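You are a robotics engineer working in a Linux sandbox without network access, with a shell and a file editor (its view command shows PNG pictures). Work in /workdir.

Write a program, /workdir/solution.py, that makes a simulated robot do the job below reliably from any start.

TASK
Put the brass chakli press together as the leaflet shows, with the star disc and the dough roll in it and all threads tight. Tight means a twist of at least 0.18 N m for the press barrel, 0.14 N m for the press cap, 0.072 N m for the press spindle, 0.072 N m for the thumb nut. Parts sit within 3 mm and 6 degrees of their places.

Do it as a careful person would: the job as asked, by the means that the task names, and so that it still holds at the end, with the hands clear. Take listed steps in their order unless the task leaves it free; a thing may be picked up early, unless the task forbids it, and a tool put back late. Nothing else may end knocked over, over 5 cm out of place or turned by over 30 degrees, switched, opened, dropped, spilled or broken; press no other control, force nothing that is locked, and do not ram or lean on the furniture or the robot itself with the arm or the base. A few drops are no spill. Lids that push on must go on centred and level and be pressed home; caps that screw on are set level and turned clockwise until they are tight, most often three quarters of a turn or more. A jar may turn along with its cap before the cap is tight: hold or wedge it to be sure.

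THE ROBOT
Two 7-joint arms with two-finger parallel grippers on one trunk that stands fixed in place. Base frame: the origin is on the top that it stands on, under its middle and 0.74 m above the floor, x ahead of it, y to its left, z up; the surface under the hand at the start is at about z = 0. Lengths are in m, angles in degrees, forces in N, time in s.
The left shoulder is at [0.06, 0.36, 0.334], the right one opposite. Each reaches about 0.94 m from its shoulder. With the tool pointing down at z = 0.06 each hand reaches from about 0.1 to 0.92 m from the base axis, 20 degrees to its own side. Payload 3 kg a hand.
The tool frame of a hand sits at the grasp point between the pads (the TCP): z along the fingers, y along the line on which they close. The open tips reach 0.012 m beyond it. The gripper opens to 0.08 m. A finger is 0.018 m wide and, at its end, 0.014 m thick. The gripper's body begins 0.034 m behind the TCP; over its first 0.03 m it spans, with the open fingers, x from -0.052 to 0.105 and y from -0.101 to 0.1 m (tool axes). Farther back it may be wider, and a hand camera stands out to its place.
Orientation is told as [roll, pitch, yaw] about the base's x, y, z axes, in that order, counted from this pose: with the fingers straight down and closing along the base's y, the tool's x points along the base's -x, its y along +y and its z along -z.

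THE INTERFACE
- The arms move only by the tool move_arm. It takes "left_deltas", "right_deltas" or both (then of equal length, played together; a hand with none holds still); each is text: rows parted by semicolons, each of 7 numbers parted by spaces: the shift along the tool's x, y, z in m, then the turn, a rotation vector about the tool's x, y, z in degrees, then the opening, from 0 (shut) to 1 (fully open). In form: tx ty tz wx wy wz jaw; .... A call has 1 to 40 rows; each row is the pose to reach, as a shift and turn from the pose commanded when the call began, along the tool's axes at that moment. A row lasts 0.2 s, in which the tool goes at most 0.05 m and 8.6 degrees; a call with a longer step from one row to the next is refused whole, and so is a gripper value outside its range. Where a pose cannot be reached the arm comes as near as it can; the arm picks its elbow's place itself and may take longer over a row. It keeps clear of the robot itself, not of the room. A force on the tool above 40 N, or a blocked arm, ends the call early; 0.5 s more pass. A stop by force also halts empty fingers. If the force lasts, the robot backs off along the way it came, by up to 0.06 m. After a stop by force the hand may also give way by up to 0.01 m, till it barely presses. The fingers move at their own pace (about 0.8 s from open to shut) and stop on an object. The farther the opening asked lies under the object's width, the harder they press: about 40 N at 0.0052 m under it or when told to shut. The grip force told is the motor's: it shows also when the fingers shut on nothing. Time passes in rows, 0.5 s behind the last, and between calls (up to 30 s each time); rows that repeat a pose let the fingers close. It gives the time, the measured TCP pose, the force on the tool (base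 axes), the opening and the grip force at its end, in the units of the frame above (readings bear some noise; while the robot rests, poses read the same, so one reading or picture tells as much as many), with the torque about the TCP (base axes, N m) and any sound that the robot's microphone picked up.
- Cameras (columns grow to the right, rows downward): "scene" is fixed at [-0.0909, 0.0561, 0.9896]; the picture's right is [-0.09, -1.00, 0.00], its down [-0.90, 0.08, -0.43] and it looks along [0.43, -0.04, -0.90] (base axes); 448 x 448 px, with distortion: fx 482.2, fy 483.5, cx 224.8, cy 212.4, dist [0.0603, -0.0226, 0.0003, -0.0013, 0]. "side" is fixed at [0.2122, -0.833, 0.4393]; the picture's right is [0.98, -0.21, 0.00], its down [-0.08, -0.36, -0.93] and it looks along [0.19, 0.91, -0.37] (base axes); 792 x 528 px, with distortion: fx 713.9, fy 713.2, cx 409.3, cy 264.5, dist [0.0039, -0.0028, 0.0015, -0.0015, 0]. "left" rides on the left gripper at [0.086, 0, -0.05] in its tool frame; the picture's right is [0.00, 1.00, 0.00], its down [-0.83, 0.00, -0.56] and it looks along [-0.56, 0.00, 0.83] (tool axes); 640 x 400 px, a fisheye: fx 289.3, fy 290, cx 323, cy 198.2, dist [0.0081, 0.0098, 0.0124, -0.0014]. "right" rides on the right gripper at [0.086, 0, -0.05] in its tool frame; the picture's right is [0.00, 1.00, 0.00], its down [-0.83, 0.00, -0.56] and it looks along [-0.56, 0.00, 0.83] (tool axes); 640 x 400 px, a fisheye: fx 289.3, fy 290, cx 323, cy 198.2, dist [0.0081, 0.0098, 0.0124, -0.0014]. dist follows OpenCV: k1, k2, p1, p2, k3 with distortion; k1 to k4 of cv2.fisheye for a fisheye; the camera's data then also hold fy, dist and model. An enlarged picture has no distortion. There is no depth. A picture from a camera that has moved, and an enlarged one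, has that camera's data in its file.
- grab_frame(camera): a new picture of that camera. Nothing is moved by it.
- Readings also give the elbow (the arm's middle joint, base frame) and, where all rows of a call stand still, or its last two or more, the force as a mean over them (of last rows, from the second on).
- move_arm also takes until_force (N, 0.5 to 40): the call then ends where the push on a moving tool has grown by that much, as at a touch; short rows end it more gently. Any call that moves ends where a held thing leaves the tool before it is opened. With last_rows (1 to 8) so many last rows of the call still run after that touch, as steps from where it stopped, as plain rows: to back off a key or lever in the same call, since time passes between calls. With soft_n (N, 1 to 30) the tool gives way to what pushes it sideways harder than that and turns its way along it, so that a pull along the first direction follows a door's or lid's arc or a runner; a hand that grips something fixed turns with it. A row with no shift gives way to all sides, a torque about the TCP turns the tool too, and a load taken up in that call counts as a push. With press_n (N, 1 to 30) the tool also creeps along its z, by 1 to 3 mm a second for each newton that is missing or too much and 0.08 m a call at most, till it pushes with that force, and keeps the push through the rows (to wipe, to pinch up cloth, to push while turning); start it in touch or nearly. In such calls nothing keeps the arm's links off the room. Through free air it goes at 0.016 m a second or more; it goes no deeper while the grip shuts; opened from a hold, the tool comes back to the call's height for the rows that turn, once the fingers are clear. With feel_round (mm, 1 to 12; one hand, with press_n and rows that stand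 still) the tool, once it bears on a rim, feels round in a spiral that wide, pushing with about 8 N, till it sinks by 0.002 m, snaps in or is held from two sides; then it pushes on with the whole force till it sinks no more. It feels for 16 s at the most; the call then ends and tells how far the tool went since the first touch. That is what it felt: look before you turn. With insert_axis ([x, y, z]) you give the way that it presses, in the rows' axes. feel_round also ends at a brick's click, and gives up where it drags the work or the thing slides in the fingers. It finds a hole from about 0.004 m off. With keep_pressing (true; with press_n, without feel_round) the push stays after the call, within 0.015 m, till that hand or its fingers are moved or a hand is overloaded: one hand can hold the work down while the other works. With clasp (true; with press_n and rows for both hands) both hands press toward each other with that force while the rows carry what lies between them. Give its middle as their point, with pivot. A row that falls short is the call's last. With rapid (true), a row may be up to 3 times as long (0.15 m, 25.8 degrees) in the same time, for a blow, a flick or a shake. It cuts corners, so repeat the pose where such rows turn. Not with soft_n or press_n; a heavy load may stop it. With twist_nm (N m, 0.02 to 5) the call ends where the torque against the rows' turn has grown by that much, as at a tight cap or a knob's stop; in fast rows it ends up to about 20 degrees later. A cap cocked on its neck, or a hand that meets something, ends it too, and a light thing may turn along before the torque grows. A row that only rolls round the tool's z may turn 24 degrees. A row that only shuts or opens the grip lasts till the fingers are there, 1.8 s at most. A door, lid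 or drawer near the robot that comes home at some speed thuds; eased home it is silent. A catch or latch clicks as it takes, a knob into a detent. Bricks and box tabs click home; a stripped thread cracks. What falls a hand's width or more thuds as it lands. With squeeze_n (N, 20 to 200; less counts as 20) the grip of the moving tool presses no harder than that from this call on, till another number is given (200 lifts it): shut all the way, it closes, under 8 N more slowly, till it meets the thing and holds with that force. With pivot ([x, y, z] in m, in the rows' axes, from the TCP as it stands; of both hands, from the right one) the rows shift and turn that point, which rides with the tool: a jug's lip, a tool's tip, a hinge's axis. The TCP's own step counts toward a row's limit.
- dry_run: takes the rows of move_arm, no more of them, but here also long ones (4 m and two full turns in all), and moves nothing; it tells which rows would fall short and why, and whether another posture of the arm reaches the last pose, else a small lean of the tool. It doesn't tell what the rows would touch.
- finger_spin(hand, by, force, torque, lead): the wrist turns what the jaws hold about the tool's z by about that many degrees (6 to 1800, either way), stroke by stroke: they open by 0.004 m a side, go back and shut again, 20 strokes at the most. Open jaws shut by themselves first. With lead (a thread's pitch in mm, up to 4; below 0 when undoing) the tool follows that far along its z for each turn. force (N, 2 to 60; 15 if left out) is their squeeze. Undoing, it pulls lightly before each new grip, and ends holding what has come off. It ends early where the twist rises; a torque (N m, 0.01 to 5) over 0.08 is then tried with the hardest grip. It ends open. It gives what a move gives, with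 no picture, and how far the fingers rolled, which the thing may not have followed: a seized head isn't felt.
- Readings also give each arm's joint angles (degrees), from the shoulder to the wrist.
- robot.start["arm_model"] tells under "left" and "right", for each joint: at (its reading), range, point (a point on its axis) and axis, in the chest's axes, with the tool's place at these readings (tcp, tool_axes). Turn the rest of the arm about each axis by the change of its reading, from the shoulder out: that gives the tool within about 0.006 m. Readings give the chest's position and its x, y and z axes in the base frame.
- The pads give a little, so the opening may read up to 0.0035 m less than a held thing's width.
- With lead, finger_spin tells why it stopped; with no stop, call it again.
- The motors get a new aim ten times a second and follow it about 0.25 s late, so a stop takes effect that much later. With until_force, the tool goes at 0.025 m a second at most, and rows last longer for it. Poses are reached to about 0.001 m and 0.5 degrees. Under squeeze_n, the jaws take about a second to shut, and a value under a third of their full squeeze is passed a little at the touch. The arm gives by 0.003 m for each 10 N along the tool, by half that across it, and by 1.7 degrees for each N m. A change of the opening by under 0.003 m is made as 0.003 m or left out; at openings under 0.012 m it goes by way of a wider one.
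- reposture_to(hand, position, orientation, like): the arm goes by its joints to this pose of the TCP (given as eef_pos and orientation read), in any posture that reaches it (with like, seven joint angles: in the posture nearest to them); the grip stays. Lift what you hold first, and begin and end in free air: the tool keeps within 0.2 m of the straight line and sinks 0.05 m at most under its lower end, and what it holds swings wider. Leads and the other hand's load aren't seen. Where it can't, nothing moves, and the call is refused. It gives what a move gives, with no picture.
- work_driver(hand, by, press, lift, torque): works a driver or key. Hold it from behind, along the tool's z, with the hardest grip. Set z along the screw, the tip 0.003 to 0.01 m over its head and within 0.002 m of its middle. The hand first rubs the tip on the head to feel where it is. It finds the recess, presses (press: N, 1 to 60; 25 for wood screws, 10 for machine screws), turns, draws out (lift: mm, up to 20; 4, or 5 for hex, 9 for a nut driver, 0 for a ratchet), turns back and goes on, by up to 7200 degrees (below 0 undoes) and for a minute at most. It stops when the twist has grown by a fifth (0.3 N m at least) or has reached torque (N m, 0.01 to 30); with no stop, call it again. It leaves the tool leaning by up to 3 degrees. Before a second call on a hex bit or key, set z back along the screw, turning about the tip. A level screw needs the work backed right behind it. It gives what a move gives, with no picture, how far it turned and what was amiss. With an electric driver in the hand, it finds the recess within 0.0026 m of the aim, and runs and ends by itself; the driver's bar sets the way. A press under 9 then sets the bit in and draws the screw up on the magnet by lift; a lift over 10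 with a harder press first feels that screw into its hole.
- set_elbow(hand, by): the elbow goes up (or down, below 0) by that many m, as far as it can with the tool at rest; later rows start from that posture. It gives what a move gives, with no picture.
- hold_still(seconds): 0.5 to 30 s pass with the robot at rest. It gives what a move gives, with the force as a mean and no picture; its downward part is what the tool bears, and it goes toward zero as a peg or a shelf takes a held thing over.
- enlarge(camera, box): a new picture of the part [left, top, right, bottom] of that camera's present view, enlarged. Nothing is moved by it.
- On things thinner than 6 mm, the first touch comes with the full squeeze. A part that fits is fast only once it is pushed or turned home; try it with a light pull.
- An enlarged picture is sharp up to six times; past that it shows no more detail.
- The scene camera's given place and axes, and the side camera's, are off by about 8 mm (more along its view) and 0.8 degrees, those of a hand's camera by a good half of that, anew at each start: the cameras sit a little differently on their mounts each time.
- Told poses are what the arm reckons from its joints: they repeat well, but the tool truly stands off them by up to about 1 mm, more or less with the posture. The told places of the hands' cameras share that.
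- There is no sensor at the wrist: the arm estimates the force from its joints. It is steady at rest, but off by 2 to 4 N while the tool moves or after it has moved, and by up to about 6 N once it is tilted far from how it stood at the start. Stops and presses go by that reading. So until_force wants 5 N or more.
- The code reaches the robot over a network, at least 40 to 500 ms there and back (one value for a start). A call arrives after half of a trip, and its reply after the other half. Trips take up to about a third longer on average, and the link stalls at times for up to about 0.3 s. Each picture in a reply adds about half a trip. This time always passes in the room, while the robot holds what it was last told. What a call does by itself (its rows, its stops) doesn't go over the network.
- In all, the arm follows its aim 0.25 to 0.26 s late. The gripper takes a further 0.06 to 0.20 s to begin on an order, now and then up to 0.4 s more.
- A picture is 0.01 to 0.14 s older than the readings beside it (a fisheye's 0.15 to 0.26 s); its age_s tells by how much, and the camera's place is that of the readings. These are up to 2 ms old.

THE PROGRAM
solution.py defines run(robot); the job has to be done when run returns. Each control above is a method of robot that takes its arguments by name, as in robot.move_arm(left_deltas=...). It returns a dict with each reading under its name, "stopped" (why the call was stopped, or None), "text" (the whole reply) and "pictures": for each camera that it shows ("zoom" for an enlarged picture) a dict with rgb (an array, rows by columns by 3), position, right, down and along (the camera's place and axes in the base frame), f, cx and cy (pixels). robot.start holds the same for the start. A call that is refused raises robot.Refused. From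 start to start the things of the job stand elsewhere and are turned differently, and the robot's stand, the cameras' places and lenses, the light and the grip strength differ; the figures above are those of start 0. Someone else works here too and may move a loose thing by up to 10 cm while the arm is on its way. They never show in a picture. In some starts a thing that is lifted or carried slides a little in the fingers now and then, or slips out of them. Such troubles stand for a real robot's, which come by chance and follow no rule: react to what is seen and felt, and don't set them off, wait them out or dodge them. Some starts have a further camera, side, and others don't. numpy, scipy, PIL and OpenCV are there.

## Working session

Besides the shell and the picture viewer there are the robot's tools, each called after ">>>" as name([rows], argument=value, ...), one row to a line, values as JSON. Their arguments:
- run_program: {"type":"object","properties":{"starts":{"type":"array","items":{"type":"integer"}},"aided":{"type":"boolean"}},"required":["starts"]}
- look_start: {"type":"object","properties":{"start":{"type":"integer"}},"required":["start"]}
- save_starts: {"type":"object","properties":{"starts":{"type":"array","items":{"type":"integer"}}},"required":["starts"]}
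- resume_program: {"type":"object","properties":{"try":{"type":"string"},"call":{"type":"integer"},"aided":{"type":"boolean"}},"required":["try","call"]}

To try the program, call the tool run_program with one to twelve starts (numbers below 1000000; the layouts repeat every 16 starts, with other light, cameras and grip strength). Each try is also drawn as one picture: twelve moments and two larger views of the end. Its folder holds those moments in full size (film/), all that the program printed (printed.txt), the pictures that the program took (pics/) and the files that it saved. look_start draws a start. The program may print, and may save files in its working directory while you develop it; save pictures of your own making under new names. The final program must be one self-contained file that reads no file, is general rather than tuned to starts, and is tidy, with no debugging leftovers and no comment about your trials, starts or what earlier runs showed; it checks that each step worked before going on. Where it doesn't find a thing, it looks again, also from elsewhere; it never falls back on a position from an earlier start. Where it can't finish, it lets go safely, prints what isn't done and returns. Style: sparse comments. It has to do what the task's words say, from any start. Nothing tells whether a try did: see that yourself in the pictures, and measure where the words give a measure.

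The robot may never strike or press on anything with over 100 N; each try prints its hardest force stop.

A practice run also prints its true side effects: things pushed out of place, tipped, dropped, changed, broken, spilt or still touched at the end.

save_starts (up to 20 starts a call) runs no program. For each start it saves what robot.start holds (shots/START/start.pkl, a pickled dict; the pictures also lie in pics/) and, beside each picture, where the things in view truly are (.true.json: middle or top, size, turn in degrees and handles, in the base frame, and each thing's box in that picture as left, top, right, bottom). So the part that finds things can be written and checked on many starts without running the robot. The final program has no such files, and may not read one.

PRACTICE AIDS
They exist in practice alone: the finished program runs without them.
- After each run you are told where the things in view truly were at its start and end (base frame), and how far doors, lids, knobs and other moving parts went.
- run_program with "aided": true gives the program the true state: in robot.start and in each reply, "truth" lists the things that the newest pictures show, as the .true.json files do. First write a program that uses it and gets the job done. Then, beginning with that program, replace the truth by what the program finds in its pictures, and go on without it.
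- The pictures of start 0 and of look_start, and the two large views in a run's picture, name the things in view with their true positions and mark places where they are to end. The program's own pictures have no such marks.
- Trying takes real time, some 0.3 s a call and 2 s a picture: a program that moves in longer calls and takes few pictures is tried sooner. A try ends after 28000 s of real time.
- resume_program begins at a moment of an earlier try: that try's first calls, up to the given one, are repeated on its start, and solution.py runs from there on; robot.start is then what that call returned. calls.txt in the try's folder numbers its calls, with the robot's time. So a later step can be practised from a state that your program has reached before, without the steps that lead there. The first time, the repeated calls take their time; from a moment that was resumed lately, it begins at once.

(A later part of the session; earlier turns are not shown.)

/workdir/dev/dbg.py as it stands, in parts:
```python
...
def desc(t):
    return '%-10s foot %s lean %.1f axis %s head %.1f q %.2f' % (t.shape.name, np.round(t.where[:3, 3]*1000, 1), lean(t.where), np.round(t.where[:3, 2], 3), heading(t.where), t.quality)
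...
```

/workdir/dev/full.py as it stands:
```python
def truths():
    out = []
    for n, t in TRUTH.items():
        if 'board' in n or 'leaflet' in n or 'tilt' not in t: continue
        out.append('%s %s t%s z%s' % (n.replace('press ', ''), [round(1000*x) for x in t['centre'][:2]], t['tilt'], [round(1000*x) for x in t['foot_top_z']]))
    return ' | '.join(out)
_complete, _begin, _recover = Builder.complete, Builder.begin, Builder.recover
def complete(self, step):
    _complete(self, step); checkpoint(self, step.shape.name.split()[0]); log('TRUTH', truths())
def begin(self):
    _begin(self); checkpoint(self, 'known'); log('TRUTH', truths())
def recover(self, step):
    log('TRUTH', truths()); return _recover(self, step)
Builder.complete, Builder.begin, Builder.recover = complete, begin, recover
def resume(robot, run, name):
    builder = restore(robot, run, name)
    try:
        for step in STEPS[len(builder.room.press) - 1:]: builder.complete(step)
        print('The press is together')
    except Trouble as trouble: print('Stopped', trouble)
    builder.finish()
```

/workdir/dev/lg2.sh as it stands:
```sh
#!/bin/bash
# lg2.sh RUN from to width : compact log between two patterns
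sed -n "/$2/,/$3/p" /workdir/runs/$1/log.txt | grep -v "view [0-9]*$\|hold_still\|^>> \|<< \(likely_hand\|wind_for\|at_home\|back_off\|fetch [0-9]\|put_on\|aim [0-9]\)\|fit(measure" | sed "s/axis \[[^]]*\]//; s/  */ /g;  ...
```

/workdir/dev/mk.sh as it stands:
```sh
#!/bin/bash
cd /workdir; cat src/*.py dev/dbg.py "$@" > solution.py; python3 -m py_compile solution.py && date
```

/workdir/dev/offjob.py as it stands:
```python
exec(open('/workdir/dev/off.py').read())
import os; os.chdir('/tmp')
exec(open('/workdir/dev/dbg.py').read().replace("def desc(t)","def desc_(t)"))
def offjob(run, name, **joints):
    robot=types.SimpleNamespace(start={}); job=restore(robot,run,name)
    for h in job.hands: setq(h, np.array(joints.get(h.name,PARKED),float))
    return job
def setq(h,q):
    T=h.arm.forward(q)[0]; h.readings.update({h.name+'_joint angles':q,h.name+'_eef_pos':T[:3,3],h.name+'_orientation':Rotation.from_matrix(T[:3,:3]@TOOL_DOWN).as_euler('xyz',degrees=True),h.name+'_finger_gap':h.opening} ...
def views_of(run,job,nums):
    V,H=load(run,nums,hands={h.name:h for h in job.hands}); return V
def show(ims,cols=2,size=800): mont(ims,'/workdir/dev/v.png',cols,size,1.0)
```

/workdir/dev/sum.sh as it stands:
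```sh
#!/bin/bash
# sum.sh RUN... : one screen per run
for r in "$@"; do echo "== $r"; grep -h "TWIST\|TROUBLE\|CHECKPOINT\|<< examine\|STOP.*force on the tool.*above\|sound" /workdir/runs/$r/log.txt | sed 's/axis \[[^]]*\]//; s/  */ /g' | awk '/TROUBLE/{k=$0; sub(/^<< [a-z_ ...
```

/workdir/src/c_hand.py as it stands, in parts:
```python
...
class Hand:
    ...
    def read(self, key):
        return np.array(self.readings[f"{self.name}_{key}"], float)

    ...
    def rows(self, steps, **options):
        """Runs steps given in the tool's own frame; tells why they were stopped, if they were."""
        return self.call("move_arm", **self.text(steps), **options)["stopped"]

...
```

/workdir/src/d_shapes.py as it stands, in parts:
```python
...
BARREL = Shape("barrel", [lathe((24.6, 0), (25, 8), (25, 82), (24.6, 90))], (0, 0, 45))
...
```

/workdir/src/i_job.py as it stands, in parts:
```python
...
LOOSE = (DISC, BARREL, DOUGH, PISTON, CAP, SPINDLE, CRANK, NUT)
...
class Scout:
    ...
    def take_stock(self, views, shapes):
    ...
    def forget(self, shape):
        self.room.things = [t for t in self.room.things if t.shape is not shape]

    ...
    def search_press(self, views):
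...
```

```bash
cd /workdir && cat > /tmp/s1.py <<'EOF'
exec(open('/workdir/dev/offjob.py').read())
job=offjob('055_start7','star')
job.forget(BARREL)
V=views_of('055_start7',job,range(49,55))
job.search_press(V); print(desc(job.room.press[0]))
job.take_stock(V, LOOSE[1:])
for t in job.room.things: print(desc(t))
EOF
python3 /tmp/s1.py; cat dev/rel.py | head -30; dev/lg2.sh 055_start2 "CHECKPOINT star" "pick_up TROUBLE" 190 | tail -22
```

```text
ring       mid [259.    6.6   6. ] lean 0.0 axis [0. 0. 1.] head 0.2 q 0.85
spare disc mid [365.6 175.4  22.7] lean 1.2 axis [0.018 0.011 1.   ] head -0.0 q 1.00
spare disc mid [365.2 315.7  23.2] lean 2.7 axis [0.016 0.044 0.999] head -0.0 q 1.00
piston     mid [268.1 253.2  16.9] lean 1.1 axis [0.001 0.019 1.   ] head -0.0 q 0.99
dough roll mid [148.7 253.8  20. ] lean 87.4 axis [ 0.925 -0.376  0.046] head 157.9 q 0.94
thumb nut  mid [ 202.9 -269.8   16.4] lean 46.2 axis [0.196 0.694 0.693] head -105.7 q 0.85
cap        mid [ 226.6 -111.9   18. ] lean 0.8 axis [-0.007  0.012  1.   ] head 0.0 q 0.74
spindle    mid [ 359.8 -250.4   63.2] lean 0.4 axis [ 0.002 -0.007  1.   ] head 0.0 q 0.63
crank      mid [ 269.  -253.6   15.5] lean 7.7 axis [-0.013 -0.133  0.991] head 27.7 q 0.49
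import pickle,sys,glob,os,re
for run in sys.argv[1:]:
    out=[]; last=None; ref={}
    for l in open('runs/%s/log.txt'%run):
        m=re.match(r'\s+#\d+ view (\d+)',l)
        if m: last=int(m[1])
        m=re.match(r'>> set_on \w+ (\w+)',l)
        P={'barrel':('press barrel','press ring'),'cap':('press cap','press barrel'),'spindle':('press spindle','press cap'),'thumb':('thumb nut','press spindle')}
        if m or l.startswith('CHECKPOINT'):
            T=pickle.load(open('runs/%s/v%03d.pkl'%(run,last),'rb'))['truth']
            rel=lambda k:T[P[k][0]]['yaw']-T[P[k][1]]['yaw']
            if m: ref[m[1]]=rel(m[1])
            elif ref: out.append('%s: %s'%(l.split()[1],' '.join('%s %d'%(k[:2],(v-rel(k))%360) for k,v in ref.items())))
    print(run,' | '.join(out))
CHECKPOINT star call 107 t 161.4
TRUTH ring [285, 30] t0 z[0, 14] | star disc [286, 31] t0 z[3, 5] | dough roll [301, 283] t0 z[8, 58] | piston [305, 367] t0 z[8, 41] | crank [176, -249] t11 z[0, 53] | barrel [450, -104] t9
<< plan_pick 3.4s barrel foot [450.2 -58.5 24. ] lean 89.7 head 90.5 q 0.91 | pick right cost 4.5 around 15 slant 90 open 66
 #108 1 rows to 0 0 0 0 0 0 1 -> r t166.0 p[0.2849, 0.0303, 0.0837] o[-0.1, 0.1, -19.9] F[-1.7, -0.6, -0.2] gap0.0800 g0.2 
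 #109 reposture_to -> r t169.1 p[0.451, -0.1037, 0.1195] o[0.1, 0.0, 40.1] F[-1.3, -1.1, 2.9] gap0.0800 g0.1 
 #112 reposture_to -> r t173.9 p[0.4508, -0.1035, 0.1191] o[0.1, -0.1, -60.3] F[-0.8, 0.3, 1.6] gap0.0800 g0.1 
<< inspect 0.5s barrel foot [ 450.5 -149. 24.9] lean 89.9 head -89.5 q 0.76
<< plan_pick 4.0s barrel foot [ 450.5 -149. 24.9] lean 89.9 head -89.5 q 0.76 | pick left cost 4.9 around 345 slant 90 open 66
 #115 1 rows to 0 0 0 0 0 0 1 -> l t180.7 p[0.2614, 0.287, 0.6719] o[0.1, 0.1, -65.0] F[-0.4, -0.1, -0.9] gap0.0800 g0.0 
 #116 reposture_to -> r t185.1 p[0.2612, -0.2864, 0.6723] o[-0.2, 0.2, 64.9] F[-0.2, 0.3, 0.7] gap0.0800 g0.0 
 #117 reposture_to -> l t188.1 p[0.4497, -0.1041, 0.1193] o[0.0, 0.2, -119.8] F[0.8, 0.1, -0.4] gap0.0800 g0.1 
 #120 reposture_to -> l t192.8 p[0.4501, -0.1044, 0.1198] o[-0.2, 0.0, 139.9] F[0.2, -1.2, -2.2] gap0.0800 g0.0 
<< inspect 0.6s barrel foot [ 450.8 -149. 24.7] lean 89.7 head -89.6 q 0.69
<< plan_pick 4.3s barrel foot [ 450.8 -149. 24.7] lean 89.7 head -89.6 q 0.69 | pick left cost 4.3 around 345 slant 90 open 66
 #123 1 rows to 0 0 0 0 0 0 0.82 -> l t200.1 p[0.4502, -0.1042, 0.1198] o[-0.3, 0.0, 140.1] F[0.1, -0.9, -2.4] gap0.0660 g0.0 
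 #124 reposture_to -> l t204.4 p[0.4356, -0.0735, 0.0798] o[15.3, 0.3, -89.7] F[-0.2, -0.8, -0.5] gap0.0660 g0.0 
 fit(pick_up) barrel foot [ 450.6 -149. 25. ] lean 90.0 head -164.1 q 0.66
 fit(pick_up) barrel foot [ 450.8 -148.9 25. ] lean 90.0 head 170.1 q 0.66
 #127 9 rows to 0.0003 -0.0003 0.0408 -0.05 -0.25 -0.39 0.82 uf8 -> l t208.6 p[0.4459, -0.0731, 0.0406] o[14.7, 0.2, -89.2] F[-1.5, -0.8, 0.6] gap0.0660 g0.0 
 #128 4 rows to 0.0001 0 0.0063 -0.55 -0.31 0.22 0.82 uf8 -> l t210.1 p[0.4475, -0.0727, 0.0354] o[15.5, -0.2, -89.7] F[-1.9, -0.6, 2.2] gap0.0660 g0.0 
 #129 3 rows to -0.0002 -0.0002 0.0038 0.25 0.2 -0.16 0.82 uf8 -> l t211.8 p[0.4476, -0.0726, 0.0347] o[16.1, -0.2, -89.5] F[-0.5, -1.4, 1.7] gap0.0660 g0.1 STOP in row 3 (left hand): the fo
<< pick_up TROUBLE the hand met something on its way to the barrel
```

```bash
cd /workdir && python3 dev/rel.py 055_start2 055_start8; dev/mk.sh dev/full.py
```

```text
055_start2 barrel: ba 5 | dough: ba 5 | piston: ba 5 | cap: ba 12 ca 0 | spindle: ba 13 ca 0 sp 44 | crank: ba 13 ca 359 sp 44 | thumb: ba 12 ca 0 sp 44 th 52
055_start8 barrel: ba 6 | dough: ba 6 | piston: ba 6 | cap: ba 11 ca 0 | spindle: ba 12 ca 0 sp 44 | crank: ba 12 ca 0 sp 44 | thumb: ba 12 ca 0 sp 43 th 16
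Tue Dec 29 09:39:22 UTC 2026
```

>>> run_program(starts=[7,10,6,12], aided=true)

```text
start 7: the program ran to its end; ended at 1490 s after 868 calls; force stops 5, the hardest at 40 N; side effects: none; picture: runs/056_start7/film.png
truly, at the start (base frame, m): press ring middle [0.285, 0.03, 0.007], turned -90.0 degrees; star disc middle [0.365, 0.245, 0.023], turned -90.0 degrees; dough roll middle [0.148, 0.254, 0.02], turned 109.0 degrees; press piston middle [0.268, 0.253, 0.025], turned 32.0 degrees; press crank middle [0.27, -0.251, 0.03], turned 30.0 degrees; press barrel middle [0.411, -0.296, 0.033], turned -97.0 degrees; press cap middle [0.226, -0.112, 0.022], turned 58.0 degrees; press spindle middle [0.36, -0.25, 0.059], turned 90.0 degrees; thumb nut middle [0.203, -0.27, 0.017], turned -170.0 degrees; chakli press leaflet middle [0.551, -0.017, 0.133], turned -87.0 degrees; sieve disc middle [0.365, 0.175, 0.023], turned -90.0 degrees; white crank board middle [0.305, -0.185, 0.022], turned -90.0 degrees; ribbon disc middle [0.365, 0.315, 0.023], turned -90.0 degrees; white disc board middle [0.305, 0.245, 0.011], turned -90.0 degrees
truly, at the end (base frame, m): press ring middle [0.286, 0.024, 0.007], turned -74.0 degrees; star disc middle [0.286, 0.026, 0.004], turned 162.0 degrees; dough roll middle [0.286, 0.024, 0.03], turned 45.0 degrees; press piston middle [0.286, 0.025, 0.071], turned -34.0 degrees; press crank middle [0.295, -0.003, 0.191], turned -71.0 degrees; press barrel middle [0.286, 0.024, 0.05], turned 148.0 degrees; press cap middle [0.286, 0.024, 0.099], turned -97.0 degrees; press spindle middle [0.286, 0.024, 0.139], turned -68.0 degrees; thumb nut middle [0.286, 0.024, 0.191], turned -105.0 degrees
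The press is together and its threads are tight.

start 10: the program ran to its end; ended at 868 s after 499 calls; force stops 0; side effects: press barrel on the floor; picture: runs/056_start10/film.png
truly, at the start (base frame, m): press ring middle [0.285, -0.02, 0.007], turned -90.0 degrees; star disc middle [0.365, 0.195, 0.023], turned -90.0 degrees; dough roll middle [0.128, 0.213, 0.02], turned -105.0 degrees; press piston middle [0.282, 0.327, 0.021], turned 81.0 degrees; press crank middle [0.215, -0.272, 0.03], turned -19.0 degrees; press barrel middle [0.401, -0.203, 0.033], turned 16.0 degrees; press cap middle [0.198, -0.155, 0.022], turned 20.0 degrees; press spindle middle [0.36, -0.3, 0.059], turned 90.0 degrees; thumb nut middle [0.331, -0.153, 0.017], turned 64.0 degrees; chakli press leaflet middle [0.581, -0.002, 0.133], turned -90.0 degrees; white crank board middle [0.305, -0.235, 0.022], turned -90.0 degrees; sieve disc middle [0.365, 0.125, 0.023], turned -90.0 degrees; ribbon disc middle [0.365, 0.265, 0.023], turned -90.0 degrees; white disc board middle [0.305, 0.195, 0.011], turned -90.0 degrees
truly, at the end (base frame, m): press ring middle [0.285, -0.02, 0.007], turned -90.0 degrees; star disc middle [0.286, -0.02, 0.004], turned 124.0 degrees; dough roll middle [0.128, 0.213, 0.02], turned -105.0 degrees; press piston middle [0.282, 0.327, 0.021], turned 81.0 degrees; press crank middle [0.215, -0.272, 0.03], turned -19.0 degrees; press barrel middle [0.16, -0.71, -0.715], turned -87.0 degrees; press cap middle [0.198, -0.155, 0.022], turned 20.0 degrees; press spindle middle [0.36, -0.3, 0.059], turned 90.0 degrees; thumb nut middle [0.331, -0.153, 0.017], turned 64.0 degrees
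Setback: the barrel slipped out of the hand.
Setback: the barrel has not been found.
Setback: the barrel has not been found.
Setback: the barrel has not been found.
Setback: the barrel has not been found.
Setback: the barrel has not been found.
Setback: the barrel has not been found.
Setback: the barrel has not been found.
Setback: the barrel has not been found.
Setback: the barrel has not been found.
Setback: the barrel has not been found.
Setback: the barrel has not been found.
Stopped, as the barrel could not be fitted. Not done: barrel, dough roll, piston, cap, spindle, crank, thumb nut.

start 6: the program ran to its end; ended at 1214 s after 791 calls; force stops 0; side effects: none; picture: runs/056_start6/film.png
truly, at the start (base frame, m): press ring middle [0.235, 0.08, 0.007], turned -90.0 degrees; star disc middle [0.315, 0.295, 0.023], turned -90.0 degrees; dough roll middle [0.205, 0.24, 0.033], turned -90.0 degrees; press piston middle [0.212, 0.301, 0.025], turned -80.0 degrees; press crank middle [0.35, -0.079, 0.03], turned 52.0 degrees; press barrel middle [0.266, -0.211, 0.033], turned -79.0 degrees; press cap middle [0.212, -0.074, 0.022], turned -84.0 degrees; press spindle middle [0.327, -0.171, 0.059], turned 95.0 degrees; thumb nut middle [0.136, -0.126, 0.009], turned -40.0 degrees; chakli press leaflet middle [0.504, 0.048, 0.133], turned -91.0 degrees; sieve disc middle [0.315, 0.225, 0.023], turned -90.0 degrees; ribbon disc middle [0.315, 0.365, 0.023], turned -90.0 degrees; white disc board middle [0.255, 0.295, 0.011], turned -90.0 degrees; checked cloth middle [0.471, 0.545, 0.018], its own corners [[0.506, 0.446, 0.001], [0.409, 0.488, 0.001], [0.365, 0.495, 0.002], [0.53, 0.685, 0.004]], 29% lying open; white crank board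 middle [0.266, -0.111, 0.022], turned -85.0 degrees
truly, at the end (base frame, m): press ring middle [0.233, 0.084, 0.007], turned -51.0 degrees; star disc middle [0.233, 0.085, 0.004], turned -149.0 degrees; dough roll middle [0.234, 0.085, 0.03], turned -133.0 degrees; press piston middle [0.233, 0.085, 0.071], turned -152.0 degrees; press crank middle [0.206, 0.093, 0.191], turned 162.0 degrees; press barrel middle [0.233, 0.084, 0.05], turned 148.0 degrees; press cap middle [0.233, 0.084, 0.099], turned 136.0 degrees; press spindle middle [0.233, 0.084, 0.139], turned -15.0 degrees; thumb nut middle [0.233, 0.084, 0.191], turned 26.0 degrees
Setback: the dough roll slipped in the hand.
The press is together and its threads are tight.

start 12: the program ran to its end; ended at 1293 s after 800 calls; force stops 1, the hardest at 40 N; side effects: none; picture: runs/056_start12/film.png
truly, at the start (base frame, m): press ring middle [0.285, 0.03, 0.007], turned -90.0 degrees; star disc middle [0.365, 0.245, 0.023], turned -90.0 degrees; dough roll middle [0.279, 0.235, 0.033], turned 11.0 degrees; press piston middle [0.229, 0.332, 0.025], turned -54.0 degrees; press crank middle [0.401, -0.197, 0.03], turned 25.0 degrees; press barrel middle [0.387, -0.121, 0.033], turned 62.0 degrees; press cap middle [0.245, -0.13, 0.022], turned 158.0 degrees; press spindle middle [0.36, -0.25, 0.059], turned 90.0 degrees; thumb nut middle [0.228, -0.23, 0.017], turned -64.0 degrees; chakli press leaflet middle [0.581, 0.002, 0.133], turned -91.0 degrees; sieve disc middle [0.365, 0.175, 0.023], turned -90.0 degrees; white crank board middle [0.305, -0.185, 0.022], turned -90.0 degrees; ribbon disc middle [0.365, 0.315, 0.023], turned -90.0 degrees; white disc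 board middle [0.305, 0.245, 0.011], turned -90.0 degrees
truly, at the end (base frame, m): press ring middle [0.274, 0.039, 0.007], turned 73.0 degrees; star disc middle [0.273, 0.038, 0.004], turned -52.0 degrees; dough roll middle [0.275, 0.038, 0.03], turned -93.0 degrees; press piston middle [0.275, 0.038, 0.071], turned -133.0 degrees; press crank middle [0.266, 0.011, 0.191], turned -107.0 degrees; press barrel middle [0.274, 0.039, 0.05], turned -139.0 degrees; press cap middle [0.274, 0.039, 0.099], turned -44.0 degrees; press spindle middle [0.274, 0.039, 0.139], turned -103.0 degrees; thumb nut middle [0.274, 0.039, 0.191], turned 36.0 degrees
The press is together and its threads are tight.
```

```bash
cd /workdir; dev/lg2.sh 056_start10 "CHECKPOINT star" "the barrel has not" 190 | grep -v "fit(pick" | head -75; echo; dev/lg2.sh 055_start10 "CHECKPOINT star" "CHECKPOINT barrel" 190 | grep -B6 -A3 "slipped" | head -40
```

```text
CHECKPOINT star call 108 t 143.1
TRUTH ring [285, -20] t0 z[0, 14] | star disc [286, -20] t0 z[3, 5] | dough roll [128, 213] t94 z[-7, 47] | piston [282, 327] t14 z[-1, 43] | crank [215, -272] t0 z[8, 51] | barrel [401, -20
<< plan_pick 1.6s barrel foot [ 356.9 -212. 31.5] lean 89.9 head -168.8 q 0.88 | pick right cost 1.4 around 180 slant -65 open 66
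 #109 1 rows to 0 0 0 0 0 0 1 -> r t145.6 p[0.2851, -0.0204, 0.0838] o[0.0, -0.1, -20.0] F[0.6, -0.3, 0.3] gap0.0800 g0.1 
 #110 reposture_to -> r t148.7 p[0.4016, -0.2034, 0.1264] o[0.2, -0.1, 40.1] F[-0.9, 0.9, -0.5] gap0.0800 g0.1 
 #113 reposture_to -> r t153.0 p[0.4014, -0.2028, 0.1264] o[-0.1, 0.1, -60.1] F[0.0, -0.1, -0.5] gap0.0800 g0.1 
<< inspect 0.4s barrel foot [ 445.2 -194.3 33. ] lean 90.1 head -168.8 q 0.67
<< plan_pick 3.8s barrel foot [ 445.2 -194.3 33. ] lean 90.1 head -168.8 q 0.67 | pick right cost 0.5 around 0 slant 90 open 66
 #116 1 rows to 0 0 0 0 0 0 0.82 -> r t159.0 p[0.4014, -0.2028, 0.1264] o[0.0, 0.1, -60.1] F[0.2, -0.3, -0.5] gap0.0659 g0.0 
 #117 reposture_to -> r t161.4 p[0.4317, -0.197, 0.0829] o[0.0, 0.1, 11.2] F[0.6, -0.5, 0.2] gap0.0659 g0.0 
 #120 9 rows to 0.0001 -0 0.0412 -0.19 -0.06 -0.06 0.82 uf8 -> r t164.9 p[0.4318, -0.1969, 0.0417] o[0.0, 0.1, 11.1] F[-0.3, -0.7, -0.6] gap0.0659 g0.2 
 #121 3 rows to 0.0002 -0.0001 0.0058 -0.19 -0.06 -0.06 0.82 uf8 -> r t166.1 p[0.4315, -0.1975, 0.0363] o[0.3, -0.3, 11.1] F[1.4, 0.6, -0.8] gap0.0659 g0.1 
 #122 3 rows to -0 0.0004 0.0034 0.11 0.34 -0.06 0.82 uf8 -> r t167.2 p[0.4309, -0.197, 0.0321] o[0.0, 0.1, 11.5] F[0.4, -0.2, 0.2] gap0.0659 g0.0 
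 #123 1 rows to 0 0 0 0 0 0 0 -> r t168.7 p[0.4309, -0.1969, 0.0321] o[0.0, 0.1, 11.5] F[0.3, -0.2, 0.4] gap0.0496 g25.9 
 #124 3 rows to 0 0 -0.012 0 0 0 0 -> r t169.8 p[0.4313, -0.1969, 0.044] o[0.4, 0.2, 11.4] F[0.5, -1.3, -2.7] gap0.0496 g25.7 
 #126 REFUSED the barrel slipped out of the hand like 0 now r t172.8 p[0.4309, -0.1963, 0.1026] o[0.4, 0.2, 11.5] F[0.0, 0.3, -1.4] gap0.0000 g20.3 
<< pick_up TROUBLE the barrel slipped out of the hand
<< fetch TROUBLE the barrel slipped out of the hand
TRUTH ring [285, -20] t0 z[0, 14] | star disc [286, -20] t0 z[3, 5] | dough roll [128, 213] t94 z[-7, 47] | piston [282, 327] t14 z[-1, 43] | crank [215, -272] t0 z[8, 51] | barrel [450, -30
 #127 1 rows to 0 0 0 0 0 0 0.15 -> r t173.8 p[0.4309, -0.1963, 0.1026] o[0.4, 0.2, 11.5] F[0.0, 0.3, -1.6] gap0.0120 g0.0 
 #128 4 rows to 0 0 -0.06 0 0 0 0.15 -> r t175.2 p[0.4303, -0.1967, 0.1628] o[0.4, 0.1, 11.5] F[-0.3, 0.8, -1.8] gap0.0120 g0.0 
 #129 reposture_to -> r t177.6 p[0.3546, -0.3407, 0.383] o[14.8, 4.0, 64.4] F[1.8, 0.3, -1.4] gap0.0120 g0.0 {'heard': 'thud, thud, thud'}
 #132 reposture_to -> r t181.1 p[0.4368, -0.1896, 0.383] o[13.3, 0.7, 153.1] F[0.0, -1.2, -1.4] gap0.0120 g0.1 
 #135 reposture_to -> r t184.4 p[0.2744, -0.0891, 0.3803] o[12.5, 0.9, -117.3] F[1.0, -0.2, -0.4] gap0.0120 g0.1 
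<< survey 0.3s 
 #138 reposture_to -> r t189.7 p[0.2609, -0.2869, 0.673] o[-0.2, -0.2, 64.9] F[1.0, 0.2, -0.8] gap0.0120 g0.0 
 #139 reposture_to -> l t191.5 p[0.3644, 0.3475, 0.3875] o[-16.6, 3.6, -65.4] F[0.9, 0.0, 1.4] gap0.0800 g0.0 
 #142 reposture_to -> l t194.9 p[0.4253, 0.1976, 0.3921] o[-11.3, 1.9, -152.8] F[0.4, -0.3, 1.3] gap0.0800 g0.1 
 #145 reposture_to -> l t198.3 p[0.2581, 0.0991, 0.3957] o[-13.3, 3.8, 116.2] F[0.9, 1.8, -0.1] gap0.0800 g0.0 
<< survey 0.4s 
<< locate_press 0.5s ring foot [285.9 -19.2 -2.2] lean 0.0 head -2.3 q 0.86
<< search_press 0.8s 
<< take_stock 14.6s dough roll foot [106. 223.9 19.3] lean 87.2 head 153.5 q 0.98
 spare disc foot [365.4 125.8 22.1] lean 0.8 head 0.0 q 1.00
 spare disc foot [364.5 266. 22. ] lean 1.7 head -0.0 q 1.00
 piston foot [280.8 323.9 5.4] lean 14.7 head -92.1 q 0.91
 thumb nut foot [ 331.8 -154.2 6.8] lean 6.9 head 0.0 q 0.94
 cap foot [ 198.9 -154.9 7.4] lean 0.4 head 0.0 q 0.79
 crank foot [ 187.3 -262. 6.8] lean 2.7 head -19.2 q 0.69
 spindle foot [ 359.4 -300.7 6.8] lean 0.3 head -0.0 q 0.62
 #148 reposture_to -> l t219.1 p[0.2614, 0.2864, 0.6728] o[0.0, -0.2, -64.9] F[0.9, 1.6, -0.5] gap0.0800 g0.1 
 #149 reposture_to -> r t221.9 p[0.2856, -0.0195, 0.165] o[-0.2, 0.1, 160.0] F[1.6, -0.8, 0.5] gap0.0120 g0.0 
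 #152 reposture_to -> r t226.2 p[0.2854, -0.0196, 0.1648] o[-0.3, 0.0, 59.9] F[1.1, 0.6, 0.3] gap0.0120 g0.1 
<< examine 0.5s 
<< go_on_with 0.5s 
<< recover 16.6s 
<< fetch TROUBLE the barrel has not been found

 fit(pick_up) barrel foot [230. 119.5 7.8] lean 0.0 head 0.2 q 0.71
 #176 9 rows to -0.0001 0.0002 0.0405 -0 0 -0.21 0.82 uf8 -> r t248.6 p[0.2298, 0.1196, 0.0985] o[0.0, 0.0, 134.9] F[1.2, 1.2, 1.2] gap0.0659 g0.1 
 #177 4 rows to 0.0001 -0 0.0067 -0 0 -0.31 0.82 uf8 -> r t249.9 p[0.2296, 0.1192, 0.0917] o[0.0, 0.0, 135.5] F[1.4, -0.2, 0.5] gap0.0659 g0.0 
 #178 2 rows to 0.0001 -0.0005 0.0029 -0 0 0.29 0.82 uf8 -> r t250.9 p[0.2301, 0.12, 0.0886] o[0.0, 0.0, 135.5] F[1.8, 0.1, 0.8] gap0.0659 g0.1 
 #179 1 rows to 0 0 0 0 0 0 0 -> r t252.9 p[0.2301, 0.12, 0.0886] o[0.0, 0.0, 135.1] F[1.2, 0.3, 0.8] gap0.0500 g26.3 
 #180 2 rows to 0 0 -0.012 0 0 0 0 -> r t253.9 p[0.2302, 0.1195, 0.1008] o[0.0, 0.0, 135.1] F[0.2, 1.1, -4.2] gap0.0500 g26.2 
 #182 REFUSED the barrel slipped out of the hand like 0 now r t256.8 p[0.2302, 0.1197, 0.1533] o[-0.1, -0.1, 135.1] F[0.6, 0.3, -0.9] gap0.0000 g20.1 
<< pick_up TROUBLE the barrel slipped out of the hand
<< fetch TROUBLE the barrel slipped out of the hand
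TRUTH ring [285, -20] t0 z[0, 14] | star disc [286, -20] t0 z[3, 5] | dough roll [128, 213] t94 z[-7, 47] | piston [282, 327] t14 z[-1, 43] | crank [215, -272] t0 z[8, 51] | barrel [239, 121
 #183 1 rows to 0 0 0 0 0 0 0.15 -> r t257.9 p[0.2302, 0.1197, 0.1533] o[-0.1, -0.1, 135.1] F[0.6, 0.2, -0.9] gap0.0120 g0.2 
 #184 4 rows to -0 0 -0.06 0 0 0 0.15 -> r t259.2 p[0.2298, 0.119, 0.2135] o[-0.2, -0.1, 135.1] F[1.0, 0.1, -2.7] gap0.0120 g0.1 
```

```bash
cd /workdir && python3 dev/rel.py 056_start7 056_start6 056_start12; for r in 056_start7 056_start12; do grep -B2 -A1 "passed its limit" runs/$r/log.txt | sed "s/ q\[[^]]*\]//; s/move_arm //" | cut -c1-230; done; dev/sum.sh 056_start7 056_start6 056_start12 | grep "TWIST\|==" | tr '\n' ' '; grep -B12 -A12 "pick_up TROUBLE" runs/056_start6/log.txt | sed "s/ q\[[^]]*\]//; s/move_arm //" | cut -c1-200
```

```text
056_start7 barrel: ba 6 | dough: ba 6 | piston: ba 6 | cap: ba 13 ca 0 | spindle: ba 13 ca 0 sp 44 | crank: ba 13 ca 0 sp 43 | thumb: ba 14 ca 0 sp 43 th 29
056_start6 barrel: ba 5 | dough: ba 5 | piston: ba 5 | cap: ba 13 ca 0 | spindle: ba 13 ca 0 sp 45 | crank: ba 14 ca 0 sp 44 | thumb: ba 14 ca 0 sp 45 th 71
056_start12 barrel: ba 3 | dough: ba 3 | piston: ba 3 | cap: ba 7 ca 0 | spindle: ba 8 ca 359 sp 45 | crank: ba 8 ca 0 sp 45 | thumb: ba 9 ca 0 sp 45 th 32
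   #451 4 rows to 0 0 0 0 0 30 0 {'press_n': 29.0, 'soft_n': 2} -> l t748.0 p[0.2889, 0.0296, 0.1105] o[0.0, -0.2, -57.4] F[1.9, 0.0, 25.7] Tz-0.10 gap0.0207 g35.5  
   #452 4 rows to 0 0 0 0 0 30 0 {'press_n': 29.0, 'soft_n': 2} -> l t749.6 p[0.2888, 0.0294, 0.1104] o[0.1, -0.1, -87.0] F[0.6, -0.9, 25.8] Tz-0.45 gap0.0207 g36.1  
   #453 4 rows to 0 0 0 0 0 30 0 {'press_n': 29.0, 'soft_n': 2} -> l t751.1 p[0.2878, 0.0292, 0.1104] o[0.0, 0.1, -94.7] F[0.2, 1.3, 1.4] Tz-0.04 gap0.0207 g35.7 STOP in row 4 (left hand): the force on the tool passed its limit at
TWIST P29 n2 0.276
--
   #473 2 rows to 0 0 0 0 0 0 0 {'press_n': 15.950000000000001, 'soft_n': 2} -> l t783.2 p[0.2861, 0.0289, 0.1106] o[-0.2, 0.1, 13.5] F[-1.5, 2.7, 18.9] Tz-0.02 gap0.0211 g35.9  
   #474 4 rows to 0 0 0 0 0 30 0 {'press_n': 29.0, 'soft_n': 2} -> l t784.8 p[0.2856, 0.0293, 0.1105] o[0.0, 0.0, -15.9] F[1.0, 0.0, 23.3] Tz-0.30 gap0.0207 g36.6  
   #475 4 rows to 0 0 0 0 0 30 0 {'press_n': 29.0, 'soft_n': 2} -> l t786.6 p[0.2858, 0.0293, 0.1103] o[0.1, 0.0, -41.7] F[1.2, 3.5, 0.3] Tz-0.18 gap0.0207 g36.1 STOP in row 4 (left hand): the force on the tool passed its limit at
TWIST P29 n1 0.300
--
   #481 2 rows to 0 0 0 0 0 0 0 {'press_n': 15.950000000000001, 'soft_n': 2} -> l t795.3 p[0.2856, 0.0294, 0.111] o[-0.1, 0.3, 12.5] F[-2.8, 6.8, 17.6] Tz-0.15 gap0.0218 g35.4  
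   #482 4 rows to 0 0 0 0 0 30 0 {'press_n': 29.0, 'soft_n': 2} -> l t796.9 p[0.2859, 0.0293, 0.1101] o[0.0, 0.0, -16.9] F[0.3, 1.9, 28.3] Tz-0.33 gap0.0218 g35.8  
   #483 4 rows to 0 0 0 0 0 30 0 {'press_n': 29.0, 'soft_n': 2} -> l t798.5 p[0.2857, 0.0296, 0.1102] o[0.0, 0.0, -31.0] F[-0.3, 3.0, 1.6] Tz0.03 gap0.0218 g35.6 STOP in row 4 (left hand): the force on the tool passed its limit at
TWIST P29 n1 0.330
--
>> feel_twist left 
   #489 2 rows to 0 0 0 0 0 0 0 {'press_n': 15.950000000000001, 'soft_n': 2} -> l t807.3 p[0.286, 0.0291, 0.1123] o[-0.2, 0.3, 13.1] F[-2.4, 4.6, 19.0] Tz-0.13 gap0.0218 g36.0  
   #490 4 rows to 0 0 0 0 0 30 0 {'press_n': 29.0, 'soft_n': 2} -> l t808.9 p[0.2856, 0.0297, 0.1121] o[-0.1, 0.2, 0.8] F[0.9, 2.0, 2.0] Tz-0.15 gap0.0214 g36.1 STOP in row 4 (left hand): the force on the tool passed its limit at 
TWIST P29 n0 0.000
--
   #499 4 rows to 0 0 0 0 0 30 0 {'press_n': 29.0, 'soft_n': 2} -> l t821.9 p[0.2851, 0.0312, 0.1102] o[0.1, -0.1, -76.5] F[-0.7, -1.3, 23.5] Tz-0.29 gap0.0207 g36.6  
   #500 4 rows to 0 0 0 0 0 30 0 {'press_n': 29.0, 'soft_n': 2} -> l t823.4 p[0.2853, 0.0313, 0.1102] o[0.0, -0.1, -106.4] F[0.4, 1.7, 29.0] Tz-0.32 gap0.0207 g35.1  
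   #501 4 rows to 0 0 0 0 0 30 0 {'press_n': 29.0, 'soft_n': 2} -> l t825.0 p[0.2851, 0.0315, 0.1103] o[0.0, 0.1, -118.2] F[0.5, 3.0, 2.0] Tz-0.02 gap0.0207 g36.4 STOP in row 4 (left hand): the force on the tool passed its limit a
TWIST P29 n4 0.188
   #212 2 rows to 0 0 0 0 0 0 0 {'press_n': 12.65, 'soft_n': 2} -> r t330.2 p[0.284, 0.0314, 0.0867] o[0.0, 0.2, -147.5] F[-4.0, -8.7, 21.3] Tz-0.12 gap0.0499 g45.0  
   #213 4 rows to 0 0 0 0 0 30 0 {'press_n': 23.0, 'soft_n': 2} -> r t331.6 p[0.2848, 0.0325, 0.086] o[-0.2, 0.1, -177.4] F[-1.9, 1.0, 20.8] Tz-0.10 gap0.0499 g44.7  
   #214 4 rows to 0 0 0 0 0 30 0 {'press_n': 23.0, 'soft_n': 2} -> r t333.3 p[0.2838, 0.0327, 0.0839] o[0.0, -0.3, 154.5] F[0.3, -0.3, 0.1] Tz-0.11 gap0.0493 g41.5 STOP in row 4 (right hand): the force on the tool passed its limit
TWIST P23 n1 0.101
== 056_start7 TWIST P0 n8 0.078 TWIST P18 n5 0.190 TWIST P19 n5 0.218 TWIST P18 n6 0.154 TWIST P0 n8 0.034 TWIST P29 n2 0.276 TWIST P29 n8 0.333 TWIST P29 n1 0.300 TWIST P29 n1 0.330 TWIST P29 n0 0.000 TWIST P29 n4 0.188 TWIST P0 n8 0.004 TWIST P18 n8 0.172 TWIST P18 n8 0.184 TWIST P0 n8 -0.045 TWIST P15 n8 0.149 TWIST P15 n8 0.148 == 056_start6 TWIST P0 n8 0.014 TWIST P20 n8 0.159 TWIST P20 n8 0.152 TWIST P0 n8 -0.024 TWIST P29 n8 0.258 TWIST P29 n8 0.220 TWIST P0 n8 -0.008 TWIST P18 n8 0.155 TWIST P18 n8 0.148 TWIST P0 n8 0.048 TWIST P15 n8 0.125 TWIST P15 n8 0.141 == 056_start12 TWIST P0 n8 0.068 TWIST P23 n8 0.133 TWIST P23 n1 0.101 TWIST P23 n5 0.090 TWIST P23 n4 0.169 TWIST P23 n5 0.184 TWIST P23 n5 0.104 TWIST P23 n6 0.171 TWIST P0 n8 0.020 TWIST P29 n8 0.197 TWIST P29 n8 0.185 TWIST P0 n8 -0.033 TWIST P18 n8 0.145 TWIST P18 n8 0.171 TWIST P0 n8 -0.036 TWIST P15 n8 0.091 TWIST P15 n8 0.102    #250 view 49
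      fit(pick_up) dough roll foot [204.4 240.5   7.7] lean 0.3 axis [ 0.003 -0.005  1.   ] head -0.0 q 1.00
      fit(pick_up) dough roll foot [204.5 240.5   7.5] lean 0.0 axis [ 0. -0.  1.] head -0.4 q 1.00
   #251 9 rows to -0.0001 0.0001 0.0405 0.1 -0 0.4 0.69 {'until_force': 8.0} -> r t365.9 p[0.2044, 0.2407, 0.0649] o[0.1, 0.1, 134.5] F[-0.4, 2.3, 0.9] Tz-0.09 gap0.0560 g0.1  
   #252 4 rows to 0.0002 0 0.0064 0.1 -0.1 -0.1 0.69 {'until_force': 8.0} -> r t367.2 p[0.2046, 0.2406, 0.0586] o[-0.3, -0.1, 134.5] F[-0.4, 2.0, 0.0] Tz-0.10 gap0.0560 g0.1  
   #253 3 rows to 0.0001 0.0001 0.0031 -0.3 0.1 -0.1 0.69 {'until_force': 8.0} -> r t368.4 p[0.2044, 0.2407, 0.0558] o[0.1, 0.0, 135.0] F[-0.1, 2.0, 0.8] Tz-0.10 gap0.0560 g0.0  
   #254 1 rows to 0 0 0 0 0 0 0.45  -> r t369.5 p[0.2045, 0.2408, 0.055] o[0.1, 0.0, 135.0] F[-0.1, 2.1, 1.0] Tz0.01 gap0.0364 g1.5  
   #255 hold_still  {'seconds': 0.5} -> r t370.6 p[0.2045, 0.2408, 0.055] o[0.1, 0.0, 135.0] F[-0.1, 2.0, 0.9] Tz0.00 gap0.0364 g1.5  
   #256 hold_still  {'seconds': 0.5} -> r t371.6 p[0.2045, 0.2408, 0.055] o[0.1, 0.0, 135.0] F[-0.1, 1.9, 1.0] Tz0.01 gap0.0364 g1.4  
   #257 hold_still  {'seconds': 0.5} -> r t372.8 p[0.2045, 0.2408, 0.055] o[0.1, 0.0, 135.0] F[-0.1, 1.9, 0.9] Tz-0.01 gap0.0364 g1.7  
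   #259 hold_still  {'seconds': 1.0} -> r t375.2 p[0.2044, 0.2405, 0.0669] o[0.1, 0.0, 135.0] F[0.4, -0.2, -0.7] Tz-0.00 gap0.0364 g1.2  
   #259 REFUSED the dough roll slipped in the hand like 0 now r t375.2 p[0.2044, 0.2405, 0.0669] o[0.1, 0.0, 135.0] F[0.4, -0.2, -0.7] Tz-0.00 gap0.0364 g1.2  
<< pick_up TROUBLE the dough roll slipped in the hand
<< fetch TROUBLE the dough roll slipped in the hand
<< put_on TROUBLE the dough roll slipped in the hand
TRUTH ring [234, 81] t0 z[0, 14] | star disc [234, 81] t0 z[3, 5] | dough roll [205, 240] t0 z[20, 70] | piston [212, 301] t0 z[8, 41] | crank [350, -79] t0 z[8, 51] | barrel [234, 81] t0 z[5, 95] | c
>> recover dough roll
>> back_off right
   #260 5 rows to 0 0.0001 -0.06 0 0 0 0.45  -> r t376.7 p[0.2041, 0.24, 0.1264] o[0.1, 0.0, 135.0] F[-0.1, 2.2, -1.3] Tz0.05 gap0.0364 g1.4  
<< back_off 0.0s 
   #261 reposture_to   -> r t378.6 p[0.2351, 0.0805, 0.2351] o[0.1, -0.3, 80.0] F[-1.7, 0.5, -1.5] Tz0.03 gap0.0364 g2.1  
   #262 hold_still  {'seconds': 0.5} -> r t379.6 p[0.2352, 0.0805, 0.2349] o[0.1, -0.2, 80.2] F[-1.8, 0.7, -1.3] Tz0.04 gap0.0364 g2.0  
   #263 view 50
   #264 reposture_to   -> r t382.9 p[0.235, 0.0805, 0.2344] o[0.2, 0.0, -20.2] F[-1.9, -0.3, 0.7] Tz0.02 gap0.0364 g1.4  
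   #265 hold_still  {'seconds': 0.5} -> r t383.9 p[0.2349, 0.0805, 0.2344] o[0.2, 0.0, -20.1] F[-1.9, -0.3, 0.7] Tz0.01 gap0.0364 g1.6  
```

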